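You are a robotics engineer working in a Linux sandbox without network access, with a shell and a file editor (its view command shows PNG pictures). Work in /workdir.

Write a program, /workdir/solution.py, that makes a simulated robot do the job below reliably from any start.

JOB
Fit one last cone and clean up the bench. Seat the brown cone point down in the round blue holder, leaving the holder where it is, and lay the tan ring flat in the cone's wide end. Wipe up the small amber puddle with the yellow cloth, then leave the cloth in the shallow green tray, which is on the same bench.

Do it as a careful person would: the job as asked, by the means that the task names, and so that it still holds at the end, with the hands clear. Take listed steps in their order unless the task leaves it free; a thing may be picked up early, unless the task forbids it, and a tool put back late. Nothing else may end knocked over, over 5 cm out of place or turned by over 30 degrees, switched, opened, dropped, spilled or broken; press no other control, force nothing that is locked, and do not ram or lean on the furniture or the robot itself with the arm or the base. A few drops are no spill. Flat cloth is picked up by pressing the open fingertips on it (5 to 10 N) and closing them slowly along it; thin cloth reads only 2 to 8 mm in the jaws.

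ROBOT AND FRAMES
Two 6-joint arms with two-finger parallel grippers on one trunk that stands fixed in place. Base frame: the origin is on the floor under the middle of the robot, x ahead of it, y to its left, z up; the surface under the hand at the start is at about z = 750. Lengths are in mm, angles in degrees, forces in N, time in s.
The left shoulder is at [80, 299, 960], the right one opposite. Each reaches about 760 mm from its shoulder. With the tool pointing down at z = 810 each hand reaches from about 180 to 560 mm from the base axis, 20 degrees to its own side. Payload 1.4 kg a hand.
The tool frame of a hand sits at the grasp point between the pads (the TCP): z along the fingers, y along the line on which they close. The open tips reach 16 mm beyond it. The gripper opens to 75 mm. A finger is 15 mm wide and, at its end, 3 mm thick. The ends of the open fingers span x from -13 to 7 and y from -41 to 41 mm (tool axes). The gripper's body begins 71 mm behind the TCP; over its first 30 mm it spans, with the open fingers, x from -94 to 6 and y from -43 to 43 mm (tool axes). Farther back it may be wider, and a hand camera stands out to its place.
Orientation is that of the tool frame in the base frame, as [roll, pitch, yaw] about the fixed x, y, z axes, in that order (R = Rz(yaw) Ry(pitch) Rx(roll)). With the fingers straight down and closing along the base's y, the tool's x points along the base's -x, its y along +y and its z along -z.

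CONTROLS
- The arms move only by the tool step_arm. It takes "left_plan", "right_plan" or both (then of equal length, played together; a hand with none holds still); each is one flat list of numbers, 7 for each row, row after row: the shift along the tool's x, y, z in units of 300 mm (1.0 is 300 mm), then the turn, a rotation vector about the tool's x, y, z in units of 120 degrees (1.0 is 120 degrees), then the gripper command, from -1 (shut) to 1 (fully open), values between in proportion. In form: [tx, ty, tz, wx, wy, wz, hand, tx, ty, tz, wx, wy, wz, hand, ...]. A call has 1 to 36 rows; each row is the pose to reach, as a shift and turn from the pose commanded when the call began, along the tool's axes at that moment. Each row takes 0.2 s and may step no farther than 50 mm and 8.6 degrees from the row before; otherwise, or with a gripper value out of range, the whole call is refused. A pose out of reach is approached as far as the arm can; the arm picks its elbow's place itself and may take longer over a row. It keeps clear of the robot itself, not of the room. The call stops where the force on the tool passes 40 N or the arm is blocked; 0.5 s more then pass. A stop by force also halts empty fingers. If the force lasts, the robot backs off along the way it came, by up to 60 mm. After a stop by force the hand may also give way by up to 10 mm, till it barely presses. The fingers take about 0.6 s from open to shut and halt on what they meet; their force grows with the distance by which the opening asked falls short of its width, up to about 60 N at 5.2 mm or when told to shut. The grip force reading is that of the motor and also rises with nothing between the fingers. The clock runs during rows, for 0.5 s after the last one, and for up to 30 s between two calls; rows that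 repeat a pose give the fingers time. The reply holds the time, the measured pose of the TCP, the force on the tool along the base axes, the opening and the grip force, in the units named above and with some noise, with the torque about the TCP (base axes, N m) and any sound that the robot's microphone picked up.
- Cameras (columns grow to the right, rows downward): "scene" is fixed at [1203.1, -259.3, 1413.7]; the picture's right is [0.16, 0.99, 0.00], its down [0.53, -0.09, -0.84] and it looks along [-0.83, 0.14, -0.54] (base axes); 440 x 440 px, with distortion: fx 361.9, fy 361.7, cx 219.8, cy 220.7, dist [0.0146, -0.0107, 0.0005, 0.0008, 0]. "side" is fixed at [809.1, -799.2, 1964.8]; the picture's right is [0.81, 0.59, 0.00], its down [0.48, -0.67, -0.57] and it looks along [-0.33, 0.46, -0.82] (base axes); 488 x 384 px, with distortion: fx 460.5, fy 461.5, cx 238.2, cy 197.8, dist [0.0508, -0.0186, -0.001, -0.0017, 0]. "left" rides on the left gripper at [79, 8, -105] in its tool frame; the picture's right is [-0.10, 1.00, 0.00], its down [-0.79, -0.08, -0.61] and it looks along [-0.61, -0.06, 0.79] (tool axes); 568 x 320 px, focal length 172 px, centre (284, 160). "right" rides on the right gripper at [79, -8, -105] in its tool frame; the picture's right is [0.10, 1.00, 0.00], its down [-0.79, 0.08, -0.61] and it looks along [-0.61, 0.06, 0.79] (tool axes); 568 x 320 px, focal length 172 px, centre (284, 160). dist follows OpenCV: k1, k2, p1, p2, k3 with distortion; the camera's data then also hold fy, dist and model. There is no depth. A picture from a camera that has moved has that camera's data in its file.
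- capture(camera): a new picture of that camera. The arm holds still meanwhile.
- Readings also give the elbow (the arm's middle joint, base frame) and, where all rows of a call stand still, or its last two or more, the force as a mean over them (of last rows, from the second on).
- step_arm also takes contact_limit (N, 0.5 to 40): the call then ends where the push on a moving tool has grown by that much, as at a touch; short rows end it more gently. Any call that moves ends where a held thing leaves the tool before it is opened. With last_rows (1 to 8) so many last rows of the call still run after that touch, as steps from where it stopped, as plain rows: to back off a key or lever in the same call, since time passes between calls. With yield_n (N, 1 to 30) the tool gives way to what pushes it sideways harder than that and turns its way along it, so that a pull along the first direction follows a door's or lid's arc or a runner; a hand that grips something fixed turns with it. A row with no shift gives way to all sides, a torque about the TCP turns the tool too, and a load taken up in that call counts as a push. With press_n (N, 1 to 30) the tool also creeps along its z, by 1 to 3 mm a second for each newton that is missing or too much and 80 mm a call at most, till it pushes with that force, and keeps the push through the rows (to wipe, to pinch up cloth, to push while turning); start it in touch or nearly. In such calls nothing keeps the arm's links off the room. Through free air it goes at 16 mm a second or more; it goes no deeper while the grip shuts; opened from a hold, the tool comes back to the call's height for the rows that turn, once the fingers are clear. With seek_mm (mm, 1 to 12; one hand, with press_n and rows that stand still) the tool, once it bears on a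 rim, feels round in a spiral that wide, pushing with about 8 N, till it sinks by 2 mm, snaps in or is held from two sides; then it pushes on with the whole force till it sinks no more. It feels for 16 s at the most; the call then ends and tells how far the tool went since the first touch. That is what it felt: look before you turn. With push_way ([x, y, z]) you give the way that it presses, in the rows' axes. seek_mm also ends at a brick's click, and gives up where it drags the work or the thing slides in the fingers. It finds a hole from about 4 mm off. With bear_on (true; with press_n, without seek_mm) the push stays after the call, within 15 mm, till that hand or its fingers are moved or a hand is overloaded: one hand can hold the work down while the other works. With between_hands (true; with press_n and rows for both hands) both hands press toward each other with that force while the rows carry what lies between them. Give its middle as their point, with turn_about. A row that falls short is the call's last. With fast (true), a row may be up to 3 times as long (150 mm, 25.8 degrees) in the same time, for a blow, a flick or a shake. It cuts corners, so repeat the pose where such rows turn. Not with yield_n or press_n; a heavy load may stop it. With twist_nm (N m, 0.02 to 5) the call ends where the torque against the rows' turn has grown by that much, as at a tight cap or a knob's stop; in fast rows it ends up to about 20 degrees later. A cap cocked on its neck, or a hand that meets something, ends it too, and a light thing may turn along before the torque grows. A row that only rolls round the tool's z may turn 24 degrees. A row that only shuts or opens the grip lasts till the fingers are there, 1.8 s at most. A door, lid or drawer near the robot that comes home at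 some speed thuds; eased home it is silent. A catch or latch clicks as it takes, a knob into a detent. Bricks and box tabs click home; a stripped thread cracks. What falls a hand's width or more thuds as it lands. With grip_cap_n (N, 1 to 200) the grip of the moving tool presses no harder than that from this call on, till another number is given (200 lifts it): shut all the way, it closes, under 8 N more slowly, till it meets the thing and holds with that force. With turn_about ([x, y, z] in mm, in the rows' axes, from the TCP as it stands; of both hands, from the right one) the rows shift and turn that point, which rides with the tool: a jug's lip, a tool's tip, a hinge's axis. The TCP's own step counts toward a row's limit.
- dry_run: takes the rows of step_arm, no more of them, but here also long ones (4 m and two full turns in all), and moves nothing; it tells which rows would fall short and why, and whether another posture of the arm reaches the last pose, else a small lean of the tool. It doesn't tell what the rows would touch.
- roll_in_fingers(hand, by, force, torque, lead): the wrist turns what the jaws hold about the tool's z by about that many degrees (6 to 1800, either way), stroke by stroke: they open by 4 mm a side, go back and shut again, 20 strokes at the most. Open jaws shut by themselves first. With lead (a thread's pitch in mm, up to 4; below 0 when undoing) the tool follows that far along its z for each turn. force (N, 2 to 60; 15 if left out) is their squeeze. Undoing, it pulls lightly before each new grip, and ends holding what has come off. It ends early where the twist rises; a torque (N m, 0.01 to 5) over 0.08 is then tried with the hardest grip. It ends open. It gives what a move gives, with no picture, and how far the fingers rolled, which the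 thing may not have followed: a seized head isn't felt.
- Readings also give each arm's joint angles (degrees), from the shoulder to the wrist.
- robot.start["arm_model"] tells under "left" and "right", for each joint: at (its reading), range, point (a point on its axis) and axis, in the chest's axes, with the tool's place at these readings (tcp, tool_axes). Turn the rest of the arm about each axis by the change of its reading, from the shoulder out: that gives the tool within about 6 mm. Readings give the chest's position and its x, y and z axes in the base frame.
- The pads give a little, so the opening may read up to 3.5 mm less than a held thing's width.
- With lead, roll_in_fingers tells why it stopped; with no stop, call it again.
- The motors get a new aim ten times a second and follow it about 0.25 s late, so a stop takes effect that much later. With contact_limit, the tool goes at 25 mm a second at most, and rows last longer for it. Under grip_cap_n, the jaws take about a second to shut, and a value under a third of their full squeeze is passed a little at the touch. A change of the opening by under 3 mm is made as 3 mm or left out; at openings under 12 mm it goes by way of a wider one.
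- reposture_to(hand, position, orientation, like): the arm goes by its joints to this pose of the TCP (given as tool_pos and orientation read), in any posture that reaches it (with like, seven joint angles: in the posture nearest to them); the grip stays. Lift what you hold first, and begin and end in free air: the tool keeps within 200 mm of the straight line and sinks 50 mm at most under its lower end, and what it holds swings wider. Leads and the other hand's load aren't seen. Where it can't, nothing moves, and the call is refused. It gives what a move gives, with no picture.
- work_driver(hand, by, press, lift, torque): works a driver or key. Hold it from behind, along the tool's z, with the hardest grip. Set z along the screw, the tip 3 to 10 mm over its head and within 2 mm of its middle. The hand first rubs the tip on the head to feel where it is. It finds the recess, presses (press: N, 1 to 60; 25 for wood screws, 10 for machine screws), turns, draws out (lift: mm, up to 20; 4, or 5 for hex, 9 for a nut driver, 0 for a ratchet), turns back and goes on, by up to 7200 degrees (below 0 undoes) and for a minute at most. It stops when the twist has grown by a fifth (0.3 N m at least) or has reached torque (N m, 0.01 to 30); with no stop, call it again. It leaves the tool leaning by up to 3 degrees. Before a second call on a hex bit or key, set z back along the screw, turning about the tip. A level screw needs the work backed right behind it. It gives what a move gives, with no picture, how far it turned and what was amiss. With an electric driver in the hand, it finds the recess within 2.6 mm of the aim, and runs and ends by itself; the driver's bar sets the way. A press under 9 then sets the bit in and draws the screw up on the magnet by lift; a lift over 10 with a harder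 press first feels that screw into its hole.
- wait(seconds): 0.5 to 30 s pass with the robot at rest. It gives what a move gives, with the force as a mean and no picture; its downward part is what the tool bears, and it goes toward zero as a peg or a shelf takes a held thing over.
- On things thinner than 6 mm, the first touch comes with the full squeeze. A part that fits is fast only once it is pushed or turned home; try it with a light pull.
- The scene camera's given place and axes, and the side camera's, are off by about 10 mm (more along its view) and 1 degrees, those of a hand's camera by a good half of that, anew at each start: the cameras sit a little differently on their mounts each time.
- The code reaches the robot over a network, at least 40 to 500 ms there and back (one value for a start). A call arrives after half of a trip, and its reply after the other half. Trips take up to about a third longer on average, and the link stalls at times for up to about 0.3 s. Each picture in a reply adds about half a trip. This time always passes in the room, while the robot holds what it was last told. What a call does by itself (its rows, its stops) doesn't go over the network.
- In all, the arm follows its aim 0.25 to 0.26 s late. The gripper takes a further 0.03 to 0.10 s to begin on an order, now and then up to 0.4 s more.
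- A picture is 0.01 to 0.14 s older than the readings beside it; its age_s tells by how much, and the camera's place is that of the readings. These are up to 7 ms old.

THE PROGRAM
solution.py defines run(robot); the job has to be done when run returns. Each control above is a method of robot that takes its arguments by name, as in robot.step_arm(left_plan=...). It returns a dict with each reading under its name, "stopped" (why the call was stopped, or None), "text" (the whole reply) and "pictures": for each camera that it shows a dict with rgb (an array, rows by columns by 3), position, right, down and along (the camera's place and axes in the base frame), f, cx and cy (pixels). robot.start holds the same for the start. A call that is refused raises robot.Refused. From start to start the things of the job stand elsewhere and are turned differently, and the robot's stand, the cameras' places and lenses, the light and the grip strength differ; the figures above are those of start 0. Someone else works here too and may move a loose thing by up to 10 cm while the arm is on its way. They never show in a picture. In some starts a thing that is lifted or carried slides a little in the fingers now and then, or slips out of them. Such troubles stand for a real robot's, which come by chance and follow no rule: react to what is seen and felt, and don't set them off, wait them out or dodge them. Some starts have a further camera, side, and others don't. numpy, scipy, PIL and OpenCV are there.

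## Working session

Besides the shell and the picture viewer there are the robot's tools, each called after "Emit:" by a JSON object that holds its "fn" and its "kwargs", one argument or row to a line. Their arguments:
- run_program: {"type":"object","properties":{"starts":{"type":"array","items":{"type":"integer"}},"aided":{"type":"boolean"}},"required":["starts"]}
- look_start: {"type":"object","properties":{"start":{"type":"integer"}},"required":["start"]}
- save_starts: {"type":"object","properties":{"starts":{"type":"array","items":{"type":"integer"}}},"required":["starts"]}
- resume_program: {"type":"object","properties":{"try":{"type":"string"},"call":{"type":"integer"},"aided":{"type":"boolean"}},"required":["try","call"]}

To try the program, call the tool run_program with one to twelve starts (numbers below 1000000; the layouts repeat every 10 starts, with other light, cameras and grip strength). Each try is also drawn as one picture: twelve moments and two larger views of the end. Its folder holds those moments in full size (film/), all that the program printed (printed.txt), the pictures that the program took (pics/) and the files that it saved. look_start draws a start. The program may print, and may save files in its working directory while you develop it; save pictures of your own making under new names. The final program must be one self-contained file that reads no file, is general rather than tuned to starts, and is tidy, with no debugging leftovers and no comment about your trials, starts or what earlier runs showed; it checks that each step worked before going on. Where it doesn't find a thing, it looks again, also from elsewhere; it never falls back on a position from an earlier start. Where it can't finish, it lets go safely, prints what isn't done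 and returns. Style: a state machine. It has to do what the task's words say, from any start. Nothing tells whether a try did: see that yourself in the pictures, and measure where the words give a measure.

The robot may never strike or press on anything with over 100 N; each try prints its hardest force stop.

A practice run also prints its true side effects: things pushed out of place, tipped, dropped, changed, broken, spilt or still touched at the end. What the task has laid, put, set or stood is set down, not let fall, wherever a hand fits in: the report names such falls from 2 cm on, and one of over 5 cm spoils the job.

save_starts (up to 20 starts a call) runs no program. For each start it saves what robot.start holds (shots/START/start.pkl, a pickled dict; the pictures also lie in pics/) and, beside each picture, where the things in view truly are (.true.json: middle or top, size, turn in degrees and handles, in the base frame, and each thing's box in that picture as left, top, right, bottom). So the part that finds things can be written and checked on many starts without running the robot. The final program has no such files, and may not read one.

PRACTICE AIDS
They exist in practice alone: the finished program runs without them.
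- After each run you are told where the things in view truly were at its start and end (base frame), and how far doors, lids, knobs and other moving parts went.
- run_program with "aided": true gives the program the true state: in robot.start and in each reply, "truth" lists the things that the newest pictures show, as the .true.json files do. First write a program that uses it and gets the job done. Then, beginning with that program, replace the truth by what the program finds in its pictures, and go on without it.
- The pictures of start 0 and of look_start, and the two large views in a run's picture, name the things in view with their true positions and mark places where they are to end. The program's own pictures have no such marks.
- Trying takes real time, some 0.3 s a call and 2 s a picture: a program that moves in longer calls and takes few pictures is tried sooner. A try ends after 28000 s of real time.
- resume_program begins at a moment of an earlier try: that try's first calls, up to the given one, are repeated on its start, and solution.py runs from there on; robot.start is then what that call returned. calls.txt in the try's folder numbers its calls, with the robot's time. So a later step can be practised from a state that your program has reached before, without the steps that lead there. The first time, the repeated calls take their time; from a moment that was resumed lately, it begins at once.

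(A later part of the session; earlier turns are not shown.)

```bash
cd /workdir && ls && wc -l src/*.py && cat src/e_job.py
```

```text
pics
runs
shots
solution.py
src
src_v0
src_v1
start0
tools
view
  198 src/a_geom.py
  283 src/b_view.py
   40 src/base0.py
  340 src/c_world.py
  165 src/d_arm.py
  624 src/e_job.py
   17 src/exp1.py
   34 src/exp2.py
   13 src/exp3.py
   47 src/x1.py
   67 src/x2.py
   49 src/x3.py
   21 src/x4.py
   15 src/x5.py
   36 src/z_dev.py
 1949 total
# ---------------------------------------------------------------- grasps

# Heights when all is fitted: the cone's tip over the bench, and the ring's rim over the cone's tip.
CONE_SEAT, RIM_SEAT = 4.5, 97.4
# For each way of holding: the opening before, the opening asked, the force, the openings that show a hold.
Grip = namedtuple("Grip", "wide asked force least most")
WALL_GRIP = Grip(32, 0, 20, 5, 20)
BODY_GRIP = Grip(OPEN, 25, 10, 33, 68)
RIM_GRIP = Grip(OPEN, RING_WIDTH - 13, 15, RING_WIDTH - 8, RING_WIDTH + 4)
CLOTH_GRIP = Grip(60, 0, 200, 1, 25)
CLOTH_PUSH, CLOTH_HANG = 7.5, 230.0


def wall_grasp(face, side, lean):
    """The tool astride a wall of the cone, in the cone's frame; side tells which finger is outside."""
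    out, slope = heading(face), np.radians(CONE_SLOPE)
    normal = out * np.cos(slope) - UP * np.sin(slope)
    down = -UP * np.cos(slope) - out * np.sin(slope)
    axes = np.c_[np.cross(side * normal, down), side * normal, down]
    at = out * CONE_FLAT + CONE_HEIGHT * UP + down * 6 - normal * 5
    return frame(axes, at) @ spin(y=-lean) @ shift(x=3)


def body_grasp(yaw, lean):
    """The tool across the cone as it lies on its side, in the cone's frame."""
    return inv(ON_ITS_SIDE) @ pointing_down(24 * UP, yaw, lean)


def rim_grasp(rest, yaw, lean):
    """The fingertips just past the rim on two flats of the ring, in the ring's frame."""
    rim = carry(rest, RING_RIM * UP)
    return inv(rest) @ pointing_down(rim, yaw, lean) @ shift(x=0.5, z=min(6.0, rim[2]) - TIP)


def fingertips_on(point, yaw, lean, height=0.0):
    return pointing_down((*point[:2], BENCH + 1.5 + height), yaw, lean) @ shift(x=-2, z=-TIP)


def askew(arm, tool):
    """By how much the hand is turned from facing away from its shoulder."""
    return abs(wrapped(bearing(tool[:, 1]) - 90 - arm.outward(tool[:, 3])))


def way_down(tool):
    top = backed(tool, CLEAR_HEIGHT)
    return [tool, top, *between(top, tool, 3)[:2]]


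def hover(arm, point, height, yaw=None):
    """The fingertips at a height over a point, leaning no more than the reach calls for."""
    yaw = arm.outward(point) if yaw is None else yaw
    tools = [fingertips_on(point, yaw, lean, height) for lean in (12, 18, 24, 30, 36, 42)]
    return next((tool for tool in tools if arm.room(tool) > 22), tools[-1])


def beyond_tray(points, tray):
    """How far points lie outside the tray's rim; below 0: inside."""
    return (np.abs((points - tray[:2, 3]) @ tray[:2, :2]) - TRAY_HALF).max(-1)


# ---------------------------------------------------------------- the job

STEPS = {"cone": "the cone is not seated in the holder", "ring": "the ring is not lying in the cone",
         "puddle": "the puddle is not wiped up", "cloth": "the cloth is not in the tray"}
TRIES = 8
PARKED = {"left": pointing_down((250, 370, 990), -10), "right": pointing_down((260, -330, 990), 10)}
LOOKOUTS = {hand: [pointing_down((x, y, 980), yaw, 10) for x, y, yaw in places] for hand, places in {
    "left": [(300, 250, 0), (380, 120, 0), (340, 430, 0)],
    "right": [(400, -120, 25), (300, 0, 40), (330, -330, 0)]}.items()}
Load = namedtuple("Load", "name arm grip taken_at")


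class Workplace:
    """What the states share: looking, planning and holding."""

    def __init__(self, robot):
        self.cell = Cell(robot)
        self.world = self.cell.world
        self.left, self.right = self.cell.arms.values()
        self.load = None
        self.held = None
        self.ring_rest = UPRIGHT
        self.puddle = None

    def look(self, camera, *wanted):
        """Take a picture and measure the known and the wanted things in it; returns it and those found."""
        names = [name for name in THINGS if name in wanted
                 or self.world.knows(name) and (camera, name) != ("left", "tray")]
        view = self.cell.view(camera)
        return view, self.cell.survey(view, names)

    def looks(self, arm, *wanted):
        """Look with the hand's camera and the fixed ones, first from here and then from other places."""
        for lookout in (None, *LOOKOUTS[arm.hand]):
            if lookout is not None:
                arm.travel(lookout)
            for camera in (arm.hand, *self.cell.fixed_cameras):
                yield self.look(camera, *wanted)

    def need(self, arm, name):
        """Search for a thing unless its place is known."""
        if not self.world.knows(name) and not any(name in found for _, found in self.looks(arm, name)):
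            raise Trouble(f"the {name} wasn't found")

    def inspect(self):
        """A close picture of the holder and what is in it."""
        for _ in range(3):
            self.need(self.left, "holder")
            place = self.world.place("holder")[:2, 3]
            self.left.travel(hover(self.left, place, 150), OPEN)
            view, found = self.look("left")
            if "holder" not in found:
                self.world.forget("holder")
            elif norm(self.world.place("holder")[:2, 3] - place) < 25:
                return view, found
        raise Trouble("the holder couldn't be seen from close by")

    def seat(self, name):
        """The pose in which the cone or the ring is to end."""
        if name == "cone":
            return self.world.place("holder") @ shift(z=CONE_SEAT)
        return self.world.place("cone") @ shift(z=RIM_SEAT - carry(self.ring_rest, RING_RIM * UP)[2]) @ self.ring_rest

    def rating(self, arm, tools, opening, ignoring=()):
        """How much room some tool poses leave the joints and the hand; below 0: too little."""
        hand = hand_points(opening)
        points = np.concatenate([carry(tool, hand) for tool in tools])
        clear = min([points[np.tile(hand[:, 2] < -20, len(tools)), 2].min() - BENCH + 10,
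                     *(clearance(points, name, self.world.place(name))
                       for name in self.world.rests if name not in ignoring)])
        return clear - 4 if clear < 4 else min(clear - 4, arm.room(*tools) - 5, 20.0)

    def choose(self, name, grasps, grip, usable=lambda tool, grasp: True):
        """The best usable grasp of a thing, or None; grasps are given with their leans."""
        place, merits = self.world.place(name), []
        for grasp, lean in grasps:
            rating = self.rating(self.left, way_down(place @ grasp), grip.wide, [name])
            if rating > 0:
                merits.append((rating - 0.08 * askew(self.left, place @ grasp) - 0.5 * abs(lean - 15), grasp))
        merits.sort(key=lambda merit: -merit[0])
        log("choose", name, [(m, askew(self.left, place @ g), 180 - tilt_of(place @ g)) for m, g in merits[:3]])  #dev
        return next((grasp for _, grasp in merits if usable(place @ grasp, grasp)), None)

    def handiest_seat(self, name, held):
        """The turn of a thing's seat in which the left hand best reaches it, or None."""
        seats = sorted(six_turns(self.seat(name)), key=lambda seat: askew(self.left, seat @ inv(held)))
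        return next((seat for seat in seats[:4]
                     if self.left.room(seat @ inv(held), shift(z=60) @ seat @ inv(held)) > 8), None)

    def fetch(self, name, grasp, grip, stops):
        """Bring the left hand round a thing, looking at each stop on the way, and take hold of it."""
        arm, place = self.left, self.world.place(name)
        for back, most in zip(stops, (25, 8, 3)):
            aim = place @ grasp
            if back == stops[0]:
                arm.travel(aim @ shift(z=-back), OPEN)
            else:
                arm.settle(aim @ shift(z=-back), 2.5 if back else 1.2, STEADY if back else SLOW, grip.wide)
            if name not in self.look("left")[1] and back:
                self.world.forget(name)
                raise Trouble(f"the {name} is no longer where it was")
            place = nearest_turn(self.world.place(name), place)
            if norm(gap(aim, place @ grasp)[:3]) > most:
                raise Trouble(f"the {name} has moved")
        self.held = inv(grasp) @ inv(place) @ self.world.place(name)
        self.world.forget(name)
        self.take_hold(name, arm, grip, 6)

    def take_hold(self, name, arm, grip, rows):
        arm.grip(grip.asked, rows, grip.force)
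        self.load = Load(name, arm, grip, arm.pose)
        if not self.holding():
            self.let_go(2)
            raise Trouble(f"the {name} wasn't gripped")

    def holding(self):
        return bool(self.load) and self.load.grip.least < self.load.arm.opening < self.load.grip.most

    def bring(self, goal, pace=STEADY, rest=1):
        """Move the hand that has a load, and see that the load is still in it."""
        self.load.arm.move(goal, pace, rest)
        if not self.holding():
            raise Trouble(f"the {self.load.name} slipped out")

    def let_go(self, rows):
        load, self.load = self.load, None
        load.arm.open(load.grip.wide, rows)

    def measure_load(self, view):
        """See how the cone or the ring now sits in the fingers."""
        view.pose = inv(self.left.pose) @ view.pose
        if self.load.name == "ring":
            fit = view.fit_held_ring(self.held)
            slide = gap(self.held @ shift(z=RING_RIM), fit.pose @ shift(z=RING_RIM))
            log("held ring", fit.match, fit.seen, slide); true("ring")  #dev
            if fit.match > 0.6 and (norm(slide[:3]) > 4 or norm(slide[3:]) > 6):
                self.held = fit.pose
            return
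        for pivot in (0, 12, -12, 24, -24, 36, -36):
            fit = view.fit("cone", spin(y=pivot) @ self.held, (8, 8, 8, 6, 6, 6))
            log("held cone", pivot, fit.match, fit.seen, gap(self.held, fit.pose)); true("brown cone")  #dev
            if fit.match > 0.75:
                self.held = fit.pose
                return

    def line_up(self, base, height):
        """Hold the load over its seat in the base, looking at both till they agree; returns the seat."""
        name, arm = self.load.name, self.left
        seat = self.handiest_seat(name, self.held)
        if seat is None:
            raise Trouble(f"the {base} is out of reach")
        for _ in range(6):
            view, found = self.look("left")
            if tilt_of(inv(seat) @ arm.pose @ self.held) < 45:
                self.measure_load(view)
            seen = base in found or any(base in self.look(camera)[1] for camera in self.cell.fixed_cameras)
            seat = nearest_turn(self.seat(name), seat)
            goal = shift(z=height) @ seat @ inv(self.held)
            if seen and norm(gap(arm.pose, goal)) < 7:
                return seat
            self.bring(goal, rest=2)
        self.world.forget(base)
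        raise Trouble(f"the {name} couldn't be lined up with the {base}")


class Job(Workplace):
    """The states.  Each one does its part, checks it and returns the next state, or raises Trouble."""

    def __init__(self, robot):
        super().__init__(robot)
        self.step, self.done, self.failures = "cone", set(), dict.fromkeys(STEPS, 0)
        self.cloth_middle = None

    # ---- from step to step

    def begin(self):
        views = [self.cell.view(camera, fresh=False) for camera in self.cell.robot.start["pictures"]]
        for view in views:
            if view.camera in HANDS:
                self.world.measure_mount(view)
                view.pose = self.world.camera(view)
            self.cell.survey(view, THINGS)
        for view in views:
            view.pose = self.world.camera(view)
        self.puddle = puddle_in(views)
        log("puddle", self.puddle); true("cone", "ring", "cloth", "tray")  #dev
        self.right.travel(PARKED["right"])
        return self.next_step

    def next_step(self):
        """Go on with the first step that is neither done nor given up."""
        if not self.world.knows("cone"):
            self.done -= {"cone", "ring"}
        steps = [step for step in STEPS if step not in self.done and self.failures[step] < TRIES]
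        if "cone" not in self.done:
            steps = [step for step in steps if step != "ring"]
        if self.load and self.load.name not in [step.replace("puddle", "cloth") for step in steps[:1]]:
            return self.put_back
        if not steps:
            return self.withdraw
        self.step = steps[0]
        if self.load:
            return {"cone": self.seat_cone, "ring": self.lay_ring,
                    "puddle": self.wipe, "cloth": self.stow_cloth}[self.step]
        if self.step == "cone":
            return self.take_cone if self.world.knows("cone") else self.find_cone
        if self.step == "ring":
            return self.take_ring if self.world.knows("ring") else self.find_ring
        return self.find_puddle if self.step == "puddle" and self.puddle is None else self.take_cloth

    def recover(self):
        """After any trouble: count it, lift the hands clear and see what they still hold."""
        self.failures[self.step] += 1
        if self.failures[self.step] > TRIES + 4:
            return None
        for arm in (self.left, self.right):
            if self.load and self.load.arm is arm and self.load.name == "cloth" and self.holding():
                continue
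            arm.rise(STEADY)
        if not self.holding():
            self.load = None
        return self.next_step

    def put_back(self):
        """Set down what can't be brought to its place where it was taken."""
        arm, place = self.load.arm, self.load.taken_at
        arm.travel(place)
        arm.move(shift(z=10 if self.load.name == "cloth" else 1) @ place, STEADY)
        self.let_go(4)
        arm.rise(STEADY)
        return self.next_step

    def withdraw(self):
        for arm in (self.left, self.right):
            self.park(arm)
        return None

    def park(self, arm):
        if norm(gap(arm.pose, PARKED[arm.hand])) > 30:
            arm.travel(PARKED[arm.hand], OPEN)

    # ---- the cone

    def find_cone(self):
        self.need(self.left, "holder")
        for view, found in self.looks(self.left, "cone"):
            if view.shows("cone", self.seat("cone")) > 0.6:
                self.world.forget("cone")
                return self.check_cone
            if "cone" in found:
                return self.take_cone
        raise Trouble("the cone wasn't found")

    def take_cone(self):
        self.park(self.right)
        self.need(self.left, "holder")
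        place = self.world.place("cone")
        lying = tilt_of(place) > 45
        lift = shift(z=140 if lying else BENCH + HOLDER_HEIGHT + 12 - place[2, 3])

        def usable(tool, grasp):
            seat = self.handiest_seat("cone", inv(grasp))
            return (seat is not None and tool[2, 3] > BENCH + 40
                    and self.left.room(lift @ tool, *between(lift @ tool, shift(z=60) @ seat @ grasp, 5)) > 4)
        grasps = [(wall_grasp(face, side, lean), lean)
                  for face in range(30, 360, 60) for side in (-1, 1) for lean in (15, 5, 25, -10)]
        grasp = self.choose("cone", grasps, WALL_GRIP, usable)
        if grasp is None and lying:
            return self.turn_cone
        if grasp is None:
            raise Trouble("there is no room to take the cone")
        self.fetch("cone", grasp, WALL_GRIP, (90, 40, 0))
        self.bring(lift @ self.left.pose)
        return self.seat_cone

    def turn_cone(self):
        """Lay the cone, which is on its side, where the hand can get into its mouth."""
        arm = self.left
        grasps = [(body_grasp(yaw, lean), lean) for yaw in (0, 180) for lean in (5, 15, 25, -10)]
        others = [self.world.place(name)[:2, 3] for name in self.world.rests if name != "cone"]
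        others += [] if self.puddle is None else [self.puddle]
        spots = sorted(((x, y) for x in (300, 340) for y in range(80, 500, 40)),
                       key=lambda spot: -min(150, *norm(np.subtract(others, spot), axis=1)) + 0.1 * abs(spot[1] - 250))
        places = [standing(*spots[0], arm.outward(spots[0]) + mouth) @ ON_ITS_SIDE for mouth in (125, -125)]

        def roomiest(grasp):
            return max((place @ grasp for place in places), key=lambda tool: arm.room(*way_down(tool)))
        grasp = self.choose("cone", grasps, BODY_GRIP, lambda _, grasp: arm.room(*way_down(roomiest(grasp))) > 5)
        if grasp is None:
            raise Trouble("there is no room to turn the cone")
        self.fetch("cone", grasp, BODY_GRIP, (90, 45, 0))
        goal = roomiest(grasp)
        for tool in (shift(z=70) @ arm.pose, shift(z=70) @ goal, shift(z=4) @ goal):
            self.bring(tool)
        self.let_go(4)
        arm.rise(STEADY)
        return self.find_cone

    def seat_cone(self):
        arm = self.left
        if self.load.grip is not WALL_GRIP:
            return self.put_back
        self.need(arm, "holder")
        seat = self.line_up("holder", HOLDER_HEIGHT + 10 - CONE_SEAT)
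        log("socket doubt", self.world.doubt("holder"))  #dev
        if self.world.doubt("holder")[2] > 3:
            return self.see_socket
        arm.settle(shift(z=15) @ seat @ inv(self.held), 1.5)
        self.bring(shift(z=-6.5) @ seat @ inv(self.held), SLOW)
        self.let_go(3)
        arm.move(arm.pose @ shift(z=-60), STEADY)
        return self.check_cone

    def see_socket(self):
        """Hold the cone aside to see how the holder's socket is turned."""
        over = self.left.pose
        for angle in (-70, 70, -110, 110):
            aside = shift(*80 * heading(self.left.outward(over[:, 3]) + angle)) @ shift(z=20) @ over
            if self.left.room(aside) > 5:
                self.bring(aside)
                self.look("left")
                if self.world.doubt("holder")[2] < 3:
                    return self.seat_cone
        raise Trouble("the holder's socket couldn't be seen")

    def check_cone(self):
        view, _ = self.inspect()
        seat = self.seat("cone")
        fit = max((view.fit("cone", seat @ spin(z=angle), (8, 8, 8, 6, 6, 20)) for angle in (0, 30)),
                  key=lambda fit: fit.match)
        off = to_six(inv(seat) @ fit.pose)
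        log("seated", fit.match, fit.seen, off); true("cone")  #dev
        seated = norm(off[:2]) < 4 and off[2] < 3 and tilt_of(fit.pose) < 3
        rest = shift(z=CONE_SEAT) if seated else inv(standing(*footing(fit.pose))) @ fit.pose
        if fit.match < 0.6 or norm(off[:2]) > 15 or not self.world.update(view, {"cone": Sighting(fit, rest)}):
            raise Trouble("the cone isn't in the holder")
        if not seated:
            raise Trouble("the cone sits askew")
        self.done.add("cone")
        return self.next_step

    # ---- the ring

    def find_ring(self):
        for view, found in self.looks(self.left, "ring"):
            if view.shows("laid ring", self.seat("ring")) > 0.4:
                self.world.forget("ring")
                return self.check_ring
            if "ring" in found:
                return self.take_ring
        raise Trouble("the ring wasn't found")

    def take_ring(self):
        self.park(self.right)
        self.ring_rest = self.world.rests["ring"]
        grasps = [(rim_grasp(self.ring_rest, yaw, lean), lean)
                  for yaw in range(0, 360, 60) for lean in (15, 25, 5, 35)]
        grasp = self.choose("ring", grasps, RIM_GRIP,
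                            lambda _, grasp: self.handiest_seat("ring", inv(grasp)) is not None)
        if grasp is None:
            raise Trouble("there is no room to take the ring")
        self.fetch("ring", grasp, RIM_GRIP, (120, 35, 0))
        self.bring(backed(self.left.pose, CLEAR_HEIGHT))
        return self.lay_ring

    def lay_ring(self):
        arm = self.left
        seat = self.line_up("cone", 40)
        fingertips = carry(seat @ inv(self.held), TIP * UP)[2]
        drop = max(2.0, BENCH + CONE_SEAT + CONE_HEIGHT + 1.7 - fingertips)
        log("drop", drop)  #dev
        arm.settle(shift(z=drop + 5) @ seat @ inv(self.held), 1.2, SLOW)
        self.bring(shift(z=drop) @ seat @ inv(self.held), SLOW)
        self.let_go(5)
        arm.move(shift(z=45) @ arm.pose, STEADY)
        return self.check_ring

    def check_ring(self):
        view, found = self.inspect()
        if "cone" not in found:
            self.world.forget("cone")
            raise Trouble("the cone is no longer as it was")
        seat, spread = self.seat("ring"), (6, 6, 6, 8, 8, 10)
        if view.shows("laid ring", seat) < 0.4:
            raise Trouble("the ring isn't in the cone")
        fit = view.best_corner("laid ring", view.fit("laid ring", seat, spread, (8, 5, 3, 2, 2)).pose, spread)
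        off = to_six(inv(nearest_turn(seat, fit.pose)) @ fit.pose)
        log("laid", fit.match, fit.seen, len(fit.edges.points), off); true("cone", "ring")  #dev
        self.done.add("ring")
        return self.next_step

    # ---- the puddle and the cloth

    def find_puddle(self):
        self.park(self.left)
        views = [self.look("left")[0]]
        for view, _ in self.looks(self.right):
            views = [other for other in views if other.camera != view.camera or view.camera in HANDS] + [view]
            self.puddle = puddle_in(views)
            if self.puddle is not None:
                return self.take_cloth
        raise Trouble("the puddle wasn't found")

    def map_cloth(self):
        """The cloth's patch on the bench's grid."""
        self.park(self.left)
        for lookout in LOOKOUTS["right"]:
            self.right.travel(lookout, OPEN)
            cloth = cloth_on_grid([self.look(camera, "tray")[0] for camera in ("right", *self.cell.fixed_cameras)])
            log("cloth", cloth.sum() * 4, GRID[cloth].mean(0) if cloth.any() else None); true("cloth")  #dev
            if cloth.sum() * CELL ** 2 > 4000:
                return cloth
        raise Trouble("the cloth wasn't found")

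    def plan_pinch(self, cloth):
        """An arm and a tool pose for pinching the cloth: in its middle, or else where it is nearest."""
        depth = ndimage.distance_transform_edt(cloth) * CELL
        inner, middle = GRID[depth >= min(40, 0.6 * depth.max())], GRID[cloth].mean(0)
        if self.world.knows("tray"):
            beyond = beyond_tray(inner, self.world.place("tray"))
            inner = inner[(beyond > 40) | (beyond < -60) & (self.step == "cloth")]
        choices = [(self.right, middle, lean) for lean in (10, 16, 22)]
        choices += [(arm, arm.chain.shoulder[:2], lean)
                    for lean in (10, 16, 22, 28, 34, 39) for arm in (self.right, self.left)]
        for arm, aim, lean in choices if len(inner) else []:
            point = inner[norm(inner - aim, axis=1).argmin()]
            for turned in (0, 20, -20, 40, -40):
                tool = fingertips_on(point, arm.outward(point) + turned, lean)
                if self.rating(arm, way_down(tool), CLOTH_GRIP.wide, ["tray"] * self.over_tray(tool)) > 10:
                    log("pinch", arm.hand, point, lean, turned, "middle", middle)  #dev
                    return arm, tool
        raise Trouble("the cloth is out of reach")

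    def over_tray(self, tool):
        return self.world.knows("tray") and bool(beyond_tray(tool[:2, 3], self.world.place("tray")) < 0)

    def take_cloth(self):
        cloth = self.map_cloth()
        arm, tool = self.plan_pinch(cloth)
        self.cloth_middle = GRID[cloth].mean(0)
        if arm is self.left:
            self.park(self.right)
        arm.travel(tool, CLOTH_GRIP.wide)
        for stop in (None, tool @ shift(z=-40)):
            if stop is not None:
                arm.move(stop, STEADY)
            view = self.look(arm.hand)[0]
            now = cloth & ~view.overhead(view.bare, BENCH + 3) | cloth_on_grid([view])
            log("cloth now", GRID[now].mean(0) - self.cloth_middle)  #dev
            if not now.any() or norm(GRID[now].mean(0) - self.cloth_middle) > 30:
                raise Trouble("the cloth has moved")
        arm.settle(shift(z=8) @ tool, 3)
        arm.move(tool, SLOW, rest=2, push=CLOTH_PUSH)
        self.take_hold("cloth", arm, CLOTH_GRIP, 8)
        self.bring(shift(z=20) @ tool, SLOW)
        if self.over_tray(tool) or arm is self.right and norm(tool[:2, 3] - self.cloth_middle) < 45:
            return self.next_step
        return self.drag_cloth

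    def drag_cloth(self):
        """Draw the cloth by its edge to where the right hand can take it by its middle."""
        arm = self.load.arm
        place = (400, 30) if self.puddle is None else self.puddle
        trail = norm(arm.pose[:2, 3] - self.cloth_middle)
        goal = hover(arm, place + 0.6 * trail * heading(bearing(place - self.cloth_middle))[:2], 20)
        self.bring(goal, (12, 3))
        self.bring(shift(z=-12) @ goal, SLOW)
        self.let_go(2)
        arm.move(shift(z=40) @ goal, STEADY)
        return self.take_cloth

    def wipe(self):
        arm = self.right
        if self.load.arm is not arm:
            return self.drag_cloth
        across = heading(bearing(self.world.place("holder")[:2, 3] - self.puddle) if self.world.knows("holder") else 90)
        along = np.cross(across, UP)
        angles = np.linspace(0, 6 * np.pi, 30)
        sizes = np.minimum(1, np.minimum(angles, angles[::-1]) / 2)
        points = [self.puddle + size * (55 * along * np.sin(angle) + 30 * across * np.cos(angle))[:2]
                  for angle, size in zip(angles, sizes)]
        ways = ([fingertips_on(point, arm.outward(self.puddle) + turned, lean) for point in points]
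                for turned in (0, -25, 25, -50) for lean in (10, 16, 22, 28))
        way = next((way for way in ways if self.rating(arm, way[10:20], 0) > 8), None)
        if way is None:
            raise Trouble("there is no room to wipe")
        self.bring(shift(z=15) @ way[0], (12, 3))
        arm.follow([shift(z=7) @ way[0], way[0], *way, *[shift(z=z) @ way[-1] for z in (0, 10, 20)]],
                   [0, CLOTH_PUSH / 2, *[CLOTH_PUSH] * len(way), CLOTH_PUSH / 2, 0, 0])
        return self.check_wipe

    def check_wipe(self):
        arm = self.right
        self.bring(hover(arm, self.puddle, 130), rest=0)
        self.bring(hover(arm, self.puddle + (0, -150), CLOTH_HANG))
        views = [self.look(camera)[0] for camera in ("left", *self.cell.fixed_cameras)]
        areas = [area for area in (amber_left(view, self.puddle) for view in views) if area is not None]
        log("amber left", [amber_left(view, self.puddle) for view in views]); true("cloth")  #dev
        if not areas:
            self.left.travel(LOOKOUTS["left"][0])
            areas = [amber_left(self.look("left")[0], self.puddle)]
            self.park(self.left)
        if None in areas or np.median(areas) > 40:
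            raise Trouble("the bench doesn't show clean")
        self.done.add("puddle")
        return self.next_step

    def stow_cloth(self):
        arm = self.right
        if self.load.arm is not arm:
            return self.drag_cloth
        if arm.pose[2, 3] < BENCH + CLOTH_HANG - 20:
            self.bring(hover(arm, arm.pose[:2, 3], CLOTH_HANG))
        self.need(arm, "tray")
        tray = self.world.place("tray")
        middle, yaw = tray[:2, 3], arm.outward(tray[:, 3])
        way = 55 * tray[:2, 1] * np.sign(tray[:2, 1] @ heading(yaw)[:2])
        for height in (CLOTH_HANG, 150):
            self.bring(hover(arm, middle + way, height, yaw))
            any("tray" in self.look(camera)[1] for camera in (*self.cell.fixed_cameras, "right"))
            if norm(self.world.place("tray")[:2, 3] - middle) > 20:
                raise Trouble("the tray has moved")
        self.bring(hover(arm, middle - way, 20, yaw), (10, 3))
        self.let_go(2)
        arm.move(shift(z=60) @ arm.pose, STEADY)
        return self.check_cloth

    def check_cloth(self):
        arm = self.right
        middle = self.world.place("tray")[:2, 3]
        yaw = arm.outward(middle)
        arm.travel(hover(arm, middle - 80 * heading(yaw)[:2], 220, yaw), OPEN)
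        cloth = cloth_on_grid([self.look("right")[0]], BENCH + 15)
        log("in tray", cloth.sum() * 4, beyond_tray(GRID[cloth], self.world.place("tray")).max() if cloth.any() else None); true("cloth", "tray")  #dev
        if cloth.sum() * CELL ** 2 < 4000 or beyond_tray(GRID[cloth], self.world.place("tray")).max() > -5:
            raise Trouble("the cloth doesn't lie inside the tray")
        self.done.add("cloth")
        return self.confirm

    def confirm(self):
        """See that the cleaning has left the cone and the ring as they were."""
        if "ring" in self.done:
            view, found = self.look("left")
            log("confirm", found, view.shows("laid ring", self.seat("ring")))  #dev
            if "cone" not in found or view.shows("laid ring", self.seat("ring")) < 0.4:
                self.done.remove("ring")
        return self.next_step


def run(robot):
    job = Job(robot)
    state = job.begin
    for _ in range(300):
        log("STATE", state.__name__)  #dev
        try:
            state = state()
        except Trouble as trouble:
            print(f"{state.__name__}: {trouble}")
            log("TROUBLE", trouble); true("cone", "ring", "cloth")  #dev
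            state = job.recover
        if state is None:
            break
    undone = [text for step, text in STEPS.items() if step not in job.done]
    print("Not done: " + "; ".join(undone) if undone else "The job is done.")
```

```bash
cd /workdir && cat src/d_arm.py && cat src/z_dev.py && cat tools/build.py && cat tools/summ.py
```

```text
# ---------------------------------------------------------------- moving and looking

OPEN, MOST_ROWS = 75.0, 36
CLEAR_HEIGHT = BENCH + 150
# Degrees by which friction leaves each joint behind its order, at the least.
FRICTION = np.array([0.12, 0.45, 0.3, 0.15, 0.2, 0.2])
# Paces, in mm and degrees for each row.
FAST, STEADY, SLOW = (30.0, 7.0), (15.0, 4.0), (5.0, 2.0)


class Cell:
    """The robot, its latest readings and what is known of the bench."""

    def __init__(self, robot):
        self.robot, self.reading = robot, dict(robot.start)
        self.world = World(robot.start)
        self.arms = {hand: Arm(self, hand) for hand in HANDS}
        self.fixed_cameras = [camera for camera in robot.start["pictures"] if camera not in HANDS]

    def call(self, control, **arguments):
        try:
            reply = getattr(self.robot, control)(**arguments)
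        except self.robot.Refused as refusal:
            raise Trouble(f"a call was refused: {refusal}") from None
        self.reading.update(reply)
        return reply

    def view(self, camera, fresh=True):
        picture = (self.call("capture", camera=camera) if fresh else self.robot.start)["pictures"][camera]
        view = View(camera, picture)
        if camera in HANDS:
            view.joints, view.opening = self.arms[camera].joints, self.arms[camera].opening
        view.pose = self.world.camera(view)
        return view

    def survey(self, view, names):
        """Measure these things in a picture; returns the names of those that were found."""
        world = self.world
        sightings = {name: sight(view, name, world.rests[name], world.place(name)) if world.knows(name)
                     else sight_anew(view, name) for name in names}
        found = world.update(view, {name: sighting for name, sighting in sightings.items() if sighting})
        log("survey", view.camera, *[f"{n}{'' if s.rest[2, 2] > 0.9 else '*'}:{s.fit.match:.2f}/{s.fit.seen:.2f}" + (_fmt(world.x[world.slot[n]]) if n in found else "NO") for n, s in sightings.items() if s])  #dev
        return found


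class Arm:
    """One arm, moved to true poses of its tool."""

    def __init__(self, cell, hand):
        self.cell, self.hand = cell, hand
        self.chain = cell.world.chains[hand]
        self.lag = np.zeros(6)
        self.asked_opening = OPEN

    @property
    def joints(self):
        return np.array(self.cell.reading[self.hand + "_joint angles"])[self.chain.used]

    @property
    def opening(self):
        return self.cell.reading[self.hand + "_gripper_width"]

    @property
    def pose(self):
        return self.cell.world.correction(self.hand, self.joints) @ pose_read(self.cell.reading, self.hand)

    def outward(self, point):
        """The bearing of a point from the shoulder."""
        return bearing(np.subtract(point[:2], self.chain.shoulder[:2]))

    def room(self, *poses):
        """The degrees that the joints have left at the tightest of some poses; below 0: out of reach."""
        room = np.inf
        for pose in poses:
            room = min(room, self.cell.world.as_read(self.hand, pose)[1])
            if room < 0:
                break
        return room

    def play(self, steps, openings=None, **options):
        """Play rows, each a shift and turn in the tool's axes."""
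        openings = [self.asked_opening] * len(steps) if openings is None else openings
        rows = [np.r_[step[:3] / 300, step[3:] / 120, 2 * opening / OPEN - 1]
                for step, opening in zip(steps, openings)]
        self.asked_opening = openings[-1]
        stopped = self.cell.call("step_arm", **{self.hand + "_plan": np.ravel(rows).tolist()}, **options)["stopped"]
        if stopped:
            self.lag = np.zeros(6)
            raise Trouble(f"the {self.hand} arm was stopped: {stopped}")

    def joints_for(self, goal):
        """The joints' readings at a true pose."""
        target, room = self.cell.world.as_read(self.hand, goal)
        if room < 0:
            raise Trouble(f"the {self.hand} hand can't reach {goal[:3, 3].round()}")
        return self.chain.solve(target)[0]

    def order(self):
        """The pose that the arm is being told to hold."""
        return self.chain.pose(self.chain.solve(pose_read(self.cell.reading, self.hand), self.joints)[0] + self.lag)

    def move(self, goal, pace=FAST, rest=1, opening=None, push=0.0):
        """Go straight to a pose, allowing for the joints' friction and for a push downward there."""
        then = self.joints_for(goal)
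        target = self.chain.pose(then)
        way = gap(pose_read(self.cell.reading, self.hand), target)
        before = self.chain.solve(nudged(target, -way * min(1.0, 15 / max(norm(way), 1e-6))), then)[0]
        trend = np.tanh((then - before) / 0.3)
        lag = self.chain.lead(then, push) + FRICTION * trend
        lag += np.clip(self.lag, -FRICTION, FRICTION) * (1 - np.abs(trend))
        whole = to_six(inv(self.order()) @ self.chain.pose(then + lag))
        self.lag = lag
        stretch = abs(np.diff(1 / np.sin(np.radians([self.joints[2], then[2]]) / 2))[0])
        count = int(np.ceil(max(norm(whole[:3]) / pace[0], norm(whole[3:]) / pace[1], 9 * stretch, 1)))
        count = min(count, MOST_ROWS - rest)
        if opening is not None:
            self.asked_opening = opening
        self.play([whole * min(k + 1, count) / count for k in range(count + rest)])
        log("move", self.hand, goal[:3, 3], "off", gap(goal, self.pose), "F", np.array(self.cell.reading[self.hand + "_ft_force"]), "w", self.opening, "el", self.joints[2])  #dev

    def follow(self, goals, pushes):
        """Pass through poses, one for each row, pushing down with the given forces."""
        start = inv(self.order())
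        joints = [self.joints_for(goal) for goal in goals]
        leads = [self.chain.lead(then, push) for then, push in zip(joints, pushes)]
        self.lag = leads[-1]
        self.play([to_six(start @ self.chain.pose(then + lead)) for then, lead in zip(joints, leads)])

    def rise(self, pace=FAST):
        """Come up to a height that clears all that stands on the bench, drawing in if the reach is short."""
        if self.pose[2, 3] < CLEAR_HEIGHT - 10:
            top, inward = backed(self.pose, CLEAR_HEIGHT), -heading(self.outward(self.pose[:, 3]))
            tops = [shift(*inward * distance) @ top for distance in (0, 15, 30, 50, 80)]
            self.move(next((top for top in tops if self.room(top) > 0), top), pace, rest=0)

    def travel(self, goal, opening=None):
        """Go above a pose, over all that stands on the bench."""
        self.rise()
        self.move(backed(goal, CLEAR_HEIGHT), opening=opening)

    def settle(self, goal, within, pace=STEADY, opening=None):
        """Go to a pose and correct until the readings agree with it."""
        for _ in range(6):
            self.move(goal, pace, rest=2, opening=opening)
            off = gap(self.pose, goal)
            if norm(off[:3]) < within and norm(off[3:]) < within:
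                return
        if norm(off[:3]) > 8:
            raise Trouble(f"the {self.hand} hand didn't get to {goal[:3, 3].round()}")

    def open(self, opening, rows):
        """Let go gently."""
        openings = [*np.linspace(self.opening, opening, rows + 1)[1:], opening]
        self.play([np.zeros(6)] * len(openings), openings)

    def grip(self, opening, rows, force):
        """Shut the fingers over so many rows, and wait till they have come to rest."""
        openings = [*np.linspace(self.asked_opening, opening, rows + 1)[1:], opening]
        self.play([np.zeros(6)] * len(openings), openings, grip_cap_n=force)
        for _ in range(4):
            before = self.opening
            self.play([np.zeros(6)])
            log("grip", self.hand, opening, before, "->", self.opening, self.cell.reading[self.hand + "_gripper_force"], "F", np.array(self.cell.reading[self.hand + "_ft_force"]))  #dev
            if abs(self.opening - before) < 0.5:
                return
import pickle, traceback
np.set_printoptions(precision=1, suppress=True, linewidth=250)
_log = open('log.txt', 'w'); _calls = []; _truth = {}; _now = [0., 0]
def _fmt(x):
    if isinstance(x, np.ndarray): return '[' + ' '.join(f'{v:.1f}' for v in x.ravel()) + ']'
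    if isinstance(x, (float, np.floating)): return f'{x:.2f}'.rstrip('0').rstrip('.')
    if isinstance(x, (tuple, list)): return '(' + ' '.join(_fmt(v) for v in x) + ')'
    if isinstance(x, dict): return ' '.join(f'{k}:{_fmt(v)}' for k, v in x.items())
    return str(x)
def log(*a):
    print(f'[{_now[1]} {_now[0]:.0f}]', *[_fmt(x) for x in a], file=_log, flush=True)
def _pack(r):
    r = dict(r)
    for t in r.get('truth') or []:
        if not (t['name'] == 'cone holder' and t['centre'][1] > 500): _truth[t['name']] = t
    if r.get('pictures'):
        r['pictures'] = {c: {**p, 'rgb': cv2.imencode('.png', np.asarray(p['rgb']))[1]} for c, p in r['pictures'].items()}
    _now[0] = r.get('t', _now[0])
    return r
def true(*names):
    log('   TRUE', *[(t['name'], t.get('centre'), t.get('yaw'), t.get('tilt'), t.get('foot_top_z'), t.get('top_z', '')) for t in _truth.values() if any(n in t['name'] for n in names) and 'centre' in t])
class Recorder:
    def __init__(s, robot):
        s._r = robot; s.start = robot.start; s.Refused = robot.Refused; _calls.append(('start', {}, _pack(robot.start)))
    def __getattr__(s, name):
        def f(**kw):
            r = getattr(s._r, name)(**kw); _calls.append((name, kw, _pack(r))); _now[1] += 1
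            for line in r.get('text', '').split('\n'):
                if line.split(':')[0].split('_')[0] not in ('t', 'left', 'right', 'chest position', 'chest axes') and name != 'capture' and line and 'joints allow' not in line: log('   TEXT', line[:200])
            return r
        return f
_run = run
def run(robot):
    try: _run(Recorder(robot))
    except Exception: log(traceback.format_exc()); print(traceback.format_exc()[-600:])
    finally: pickle.dump(_calls, open('calls.pkl', 'wb'))
import sys,re
# build.py final | dev [extra parts]
parts=['a_geom','b_view','c_world','d_arm']+sys.argv[2:]
s=''.join(open(f'/workdir/src/{n}.py').read().rstrip('\n')+'\n\n\n' for n in parts)
if sys.argv[1]=='final': s=''.join(l for l in s.splitlines(True) if not l.rstrip().endswith('#dev')).rstrip('\n')+'\n'
else: s+=open('/workdir/src/z_dev.py').read()
compile(s,'solution.py','exec'); open('/workdir/solution.py','w').write(s); print(len(s.splitlines()),'lines')
import sys,glob,re
def key(d): return int(d.split('start')[1])
pat=re.compile(sys.argv[2]) if len(sys.argv)>2 else None
for d in sorted(glob.glob(f'/workdir/runs/{sys.argv[1]}_start*'),key=key):
    L=open(d+'/log.txt').read().splitlines()
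    st=[l.split()[-1] for l in L if 'STATE' in l]
    print(key(d),' '.join(''.join(w[:2] if i==0 else w[:2].upper() for i,w in enumerate(s.split('_'))) for s in st))
    for l in L:
        if re.search('MOVED|TROUBLE|TEXT|Error|Traceback',l) or (pat and pat.search(l)): print('    ',l[:200])
```

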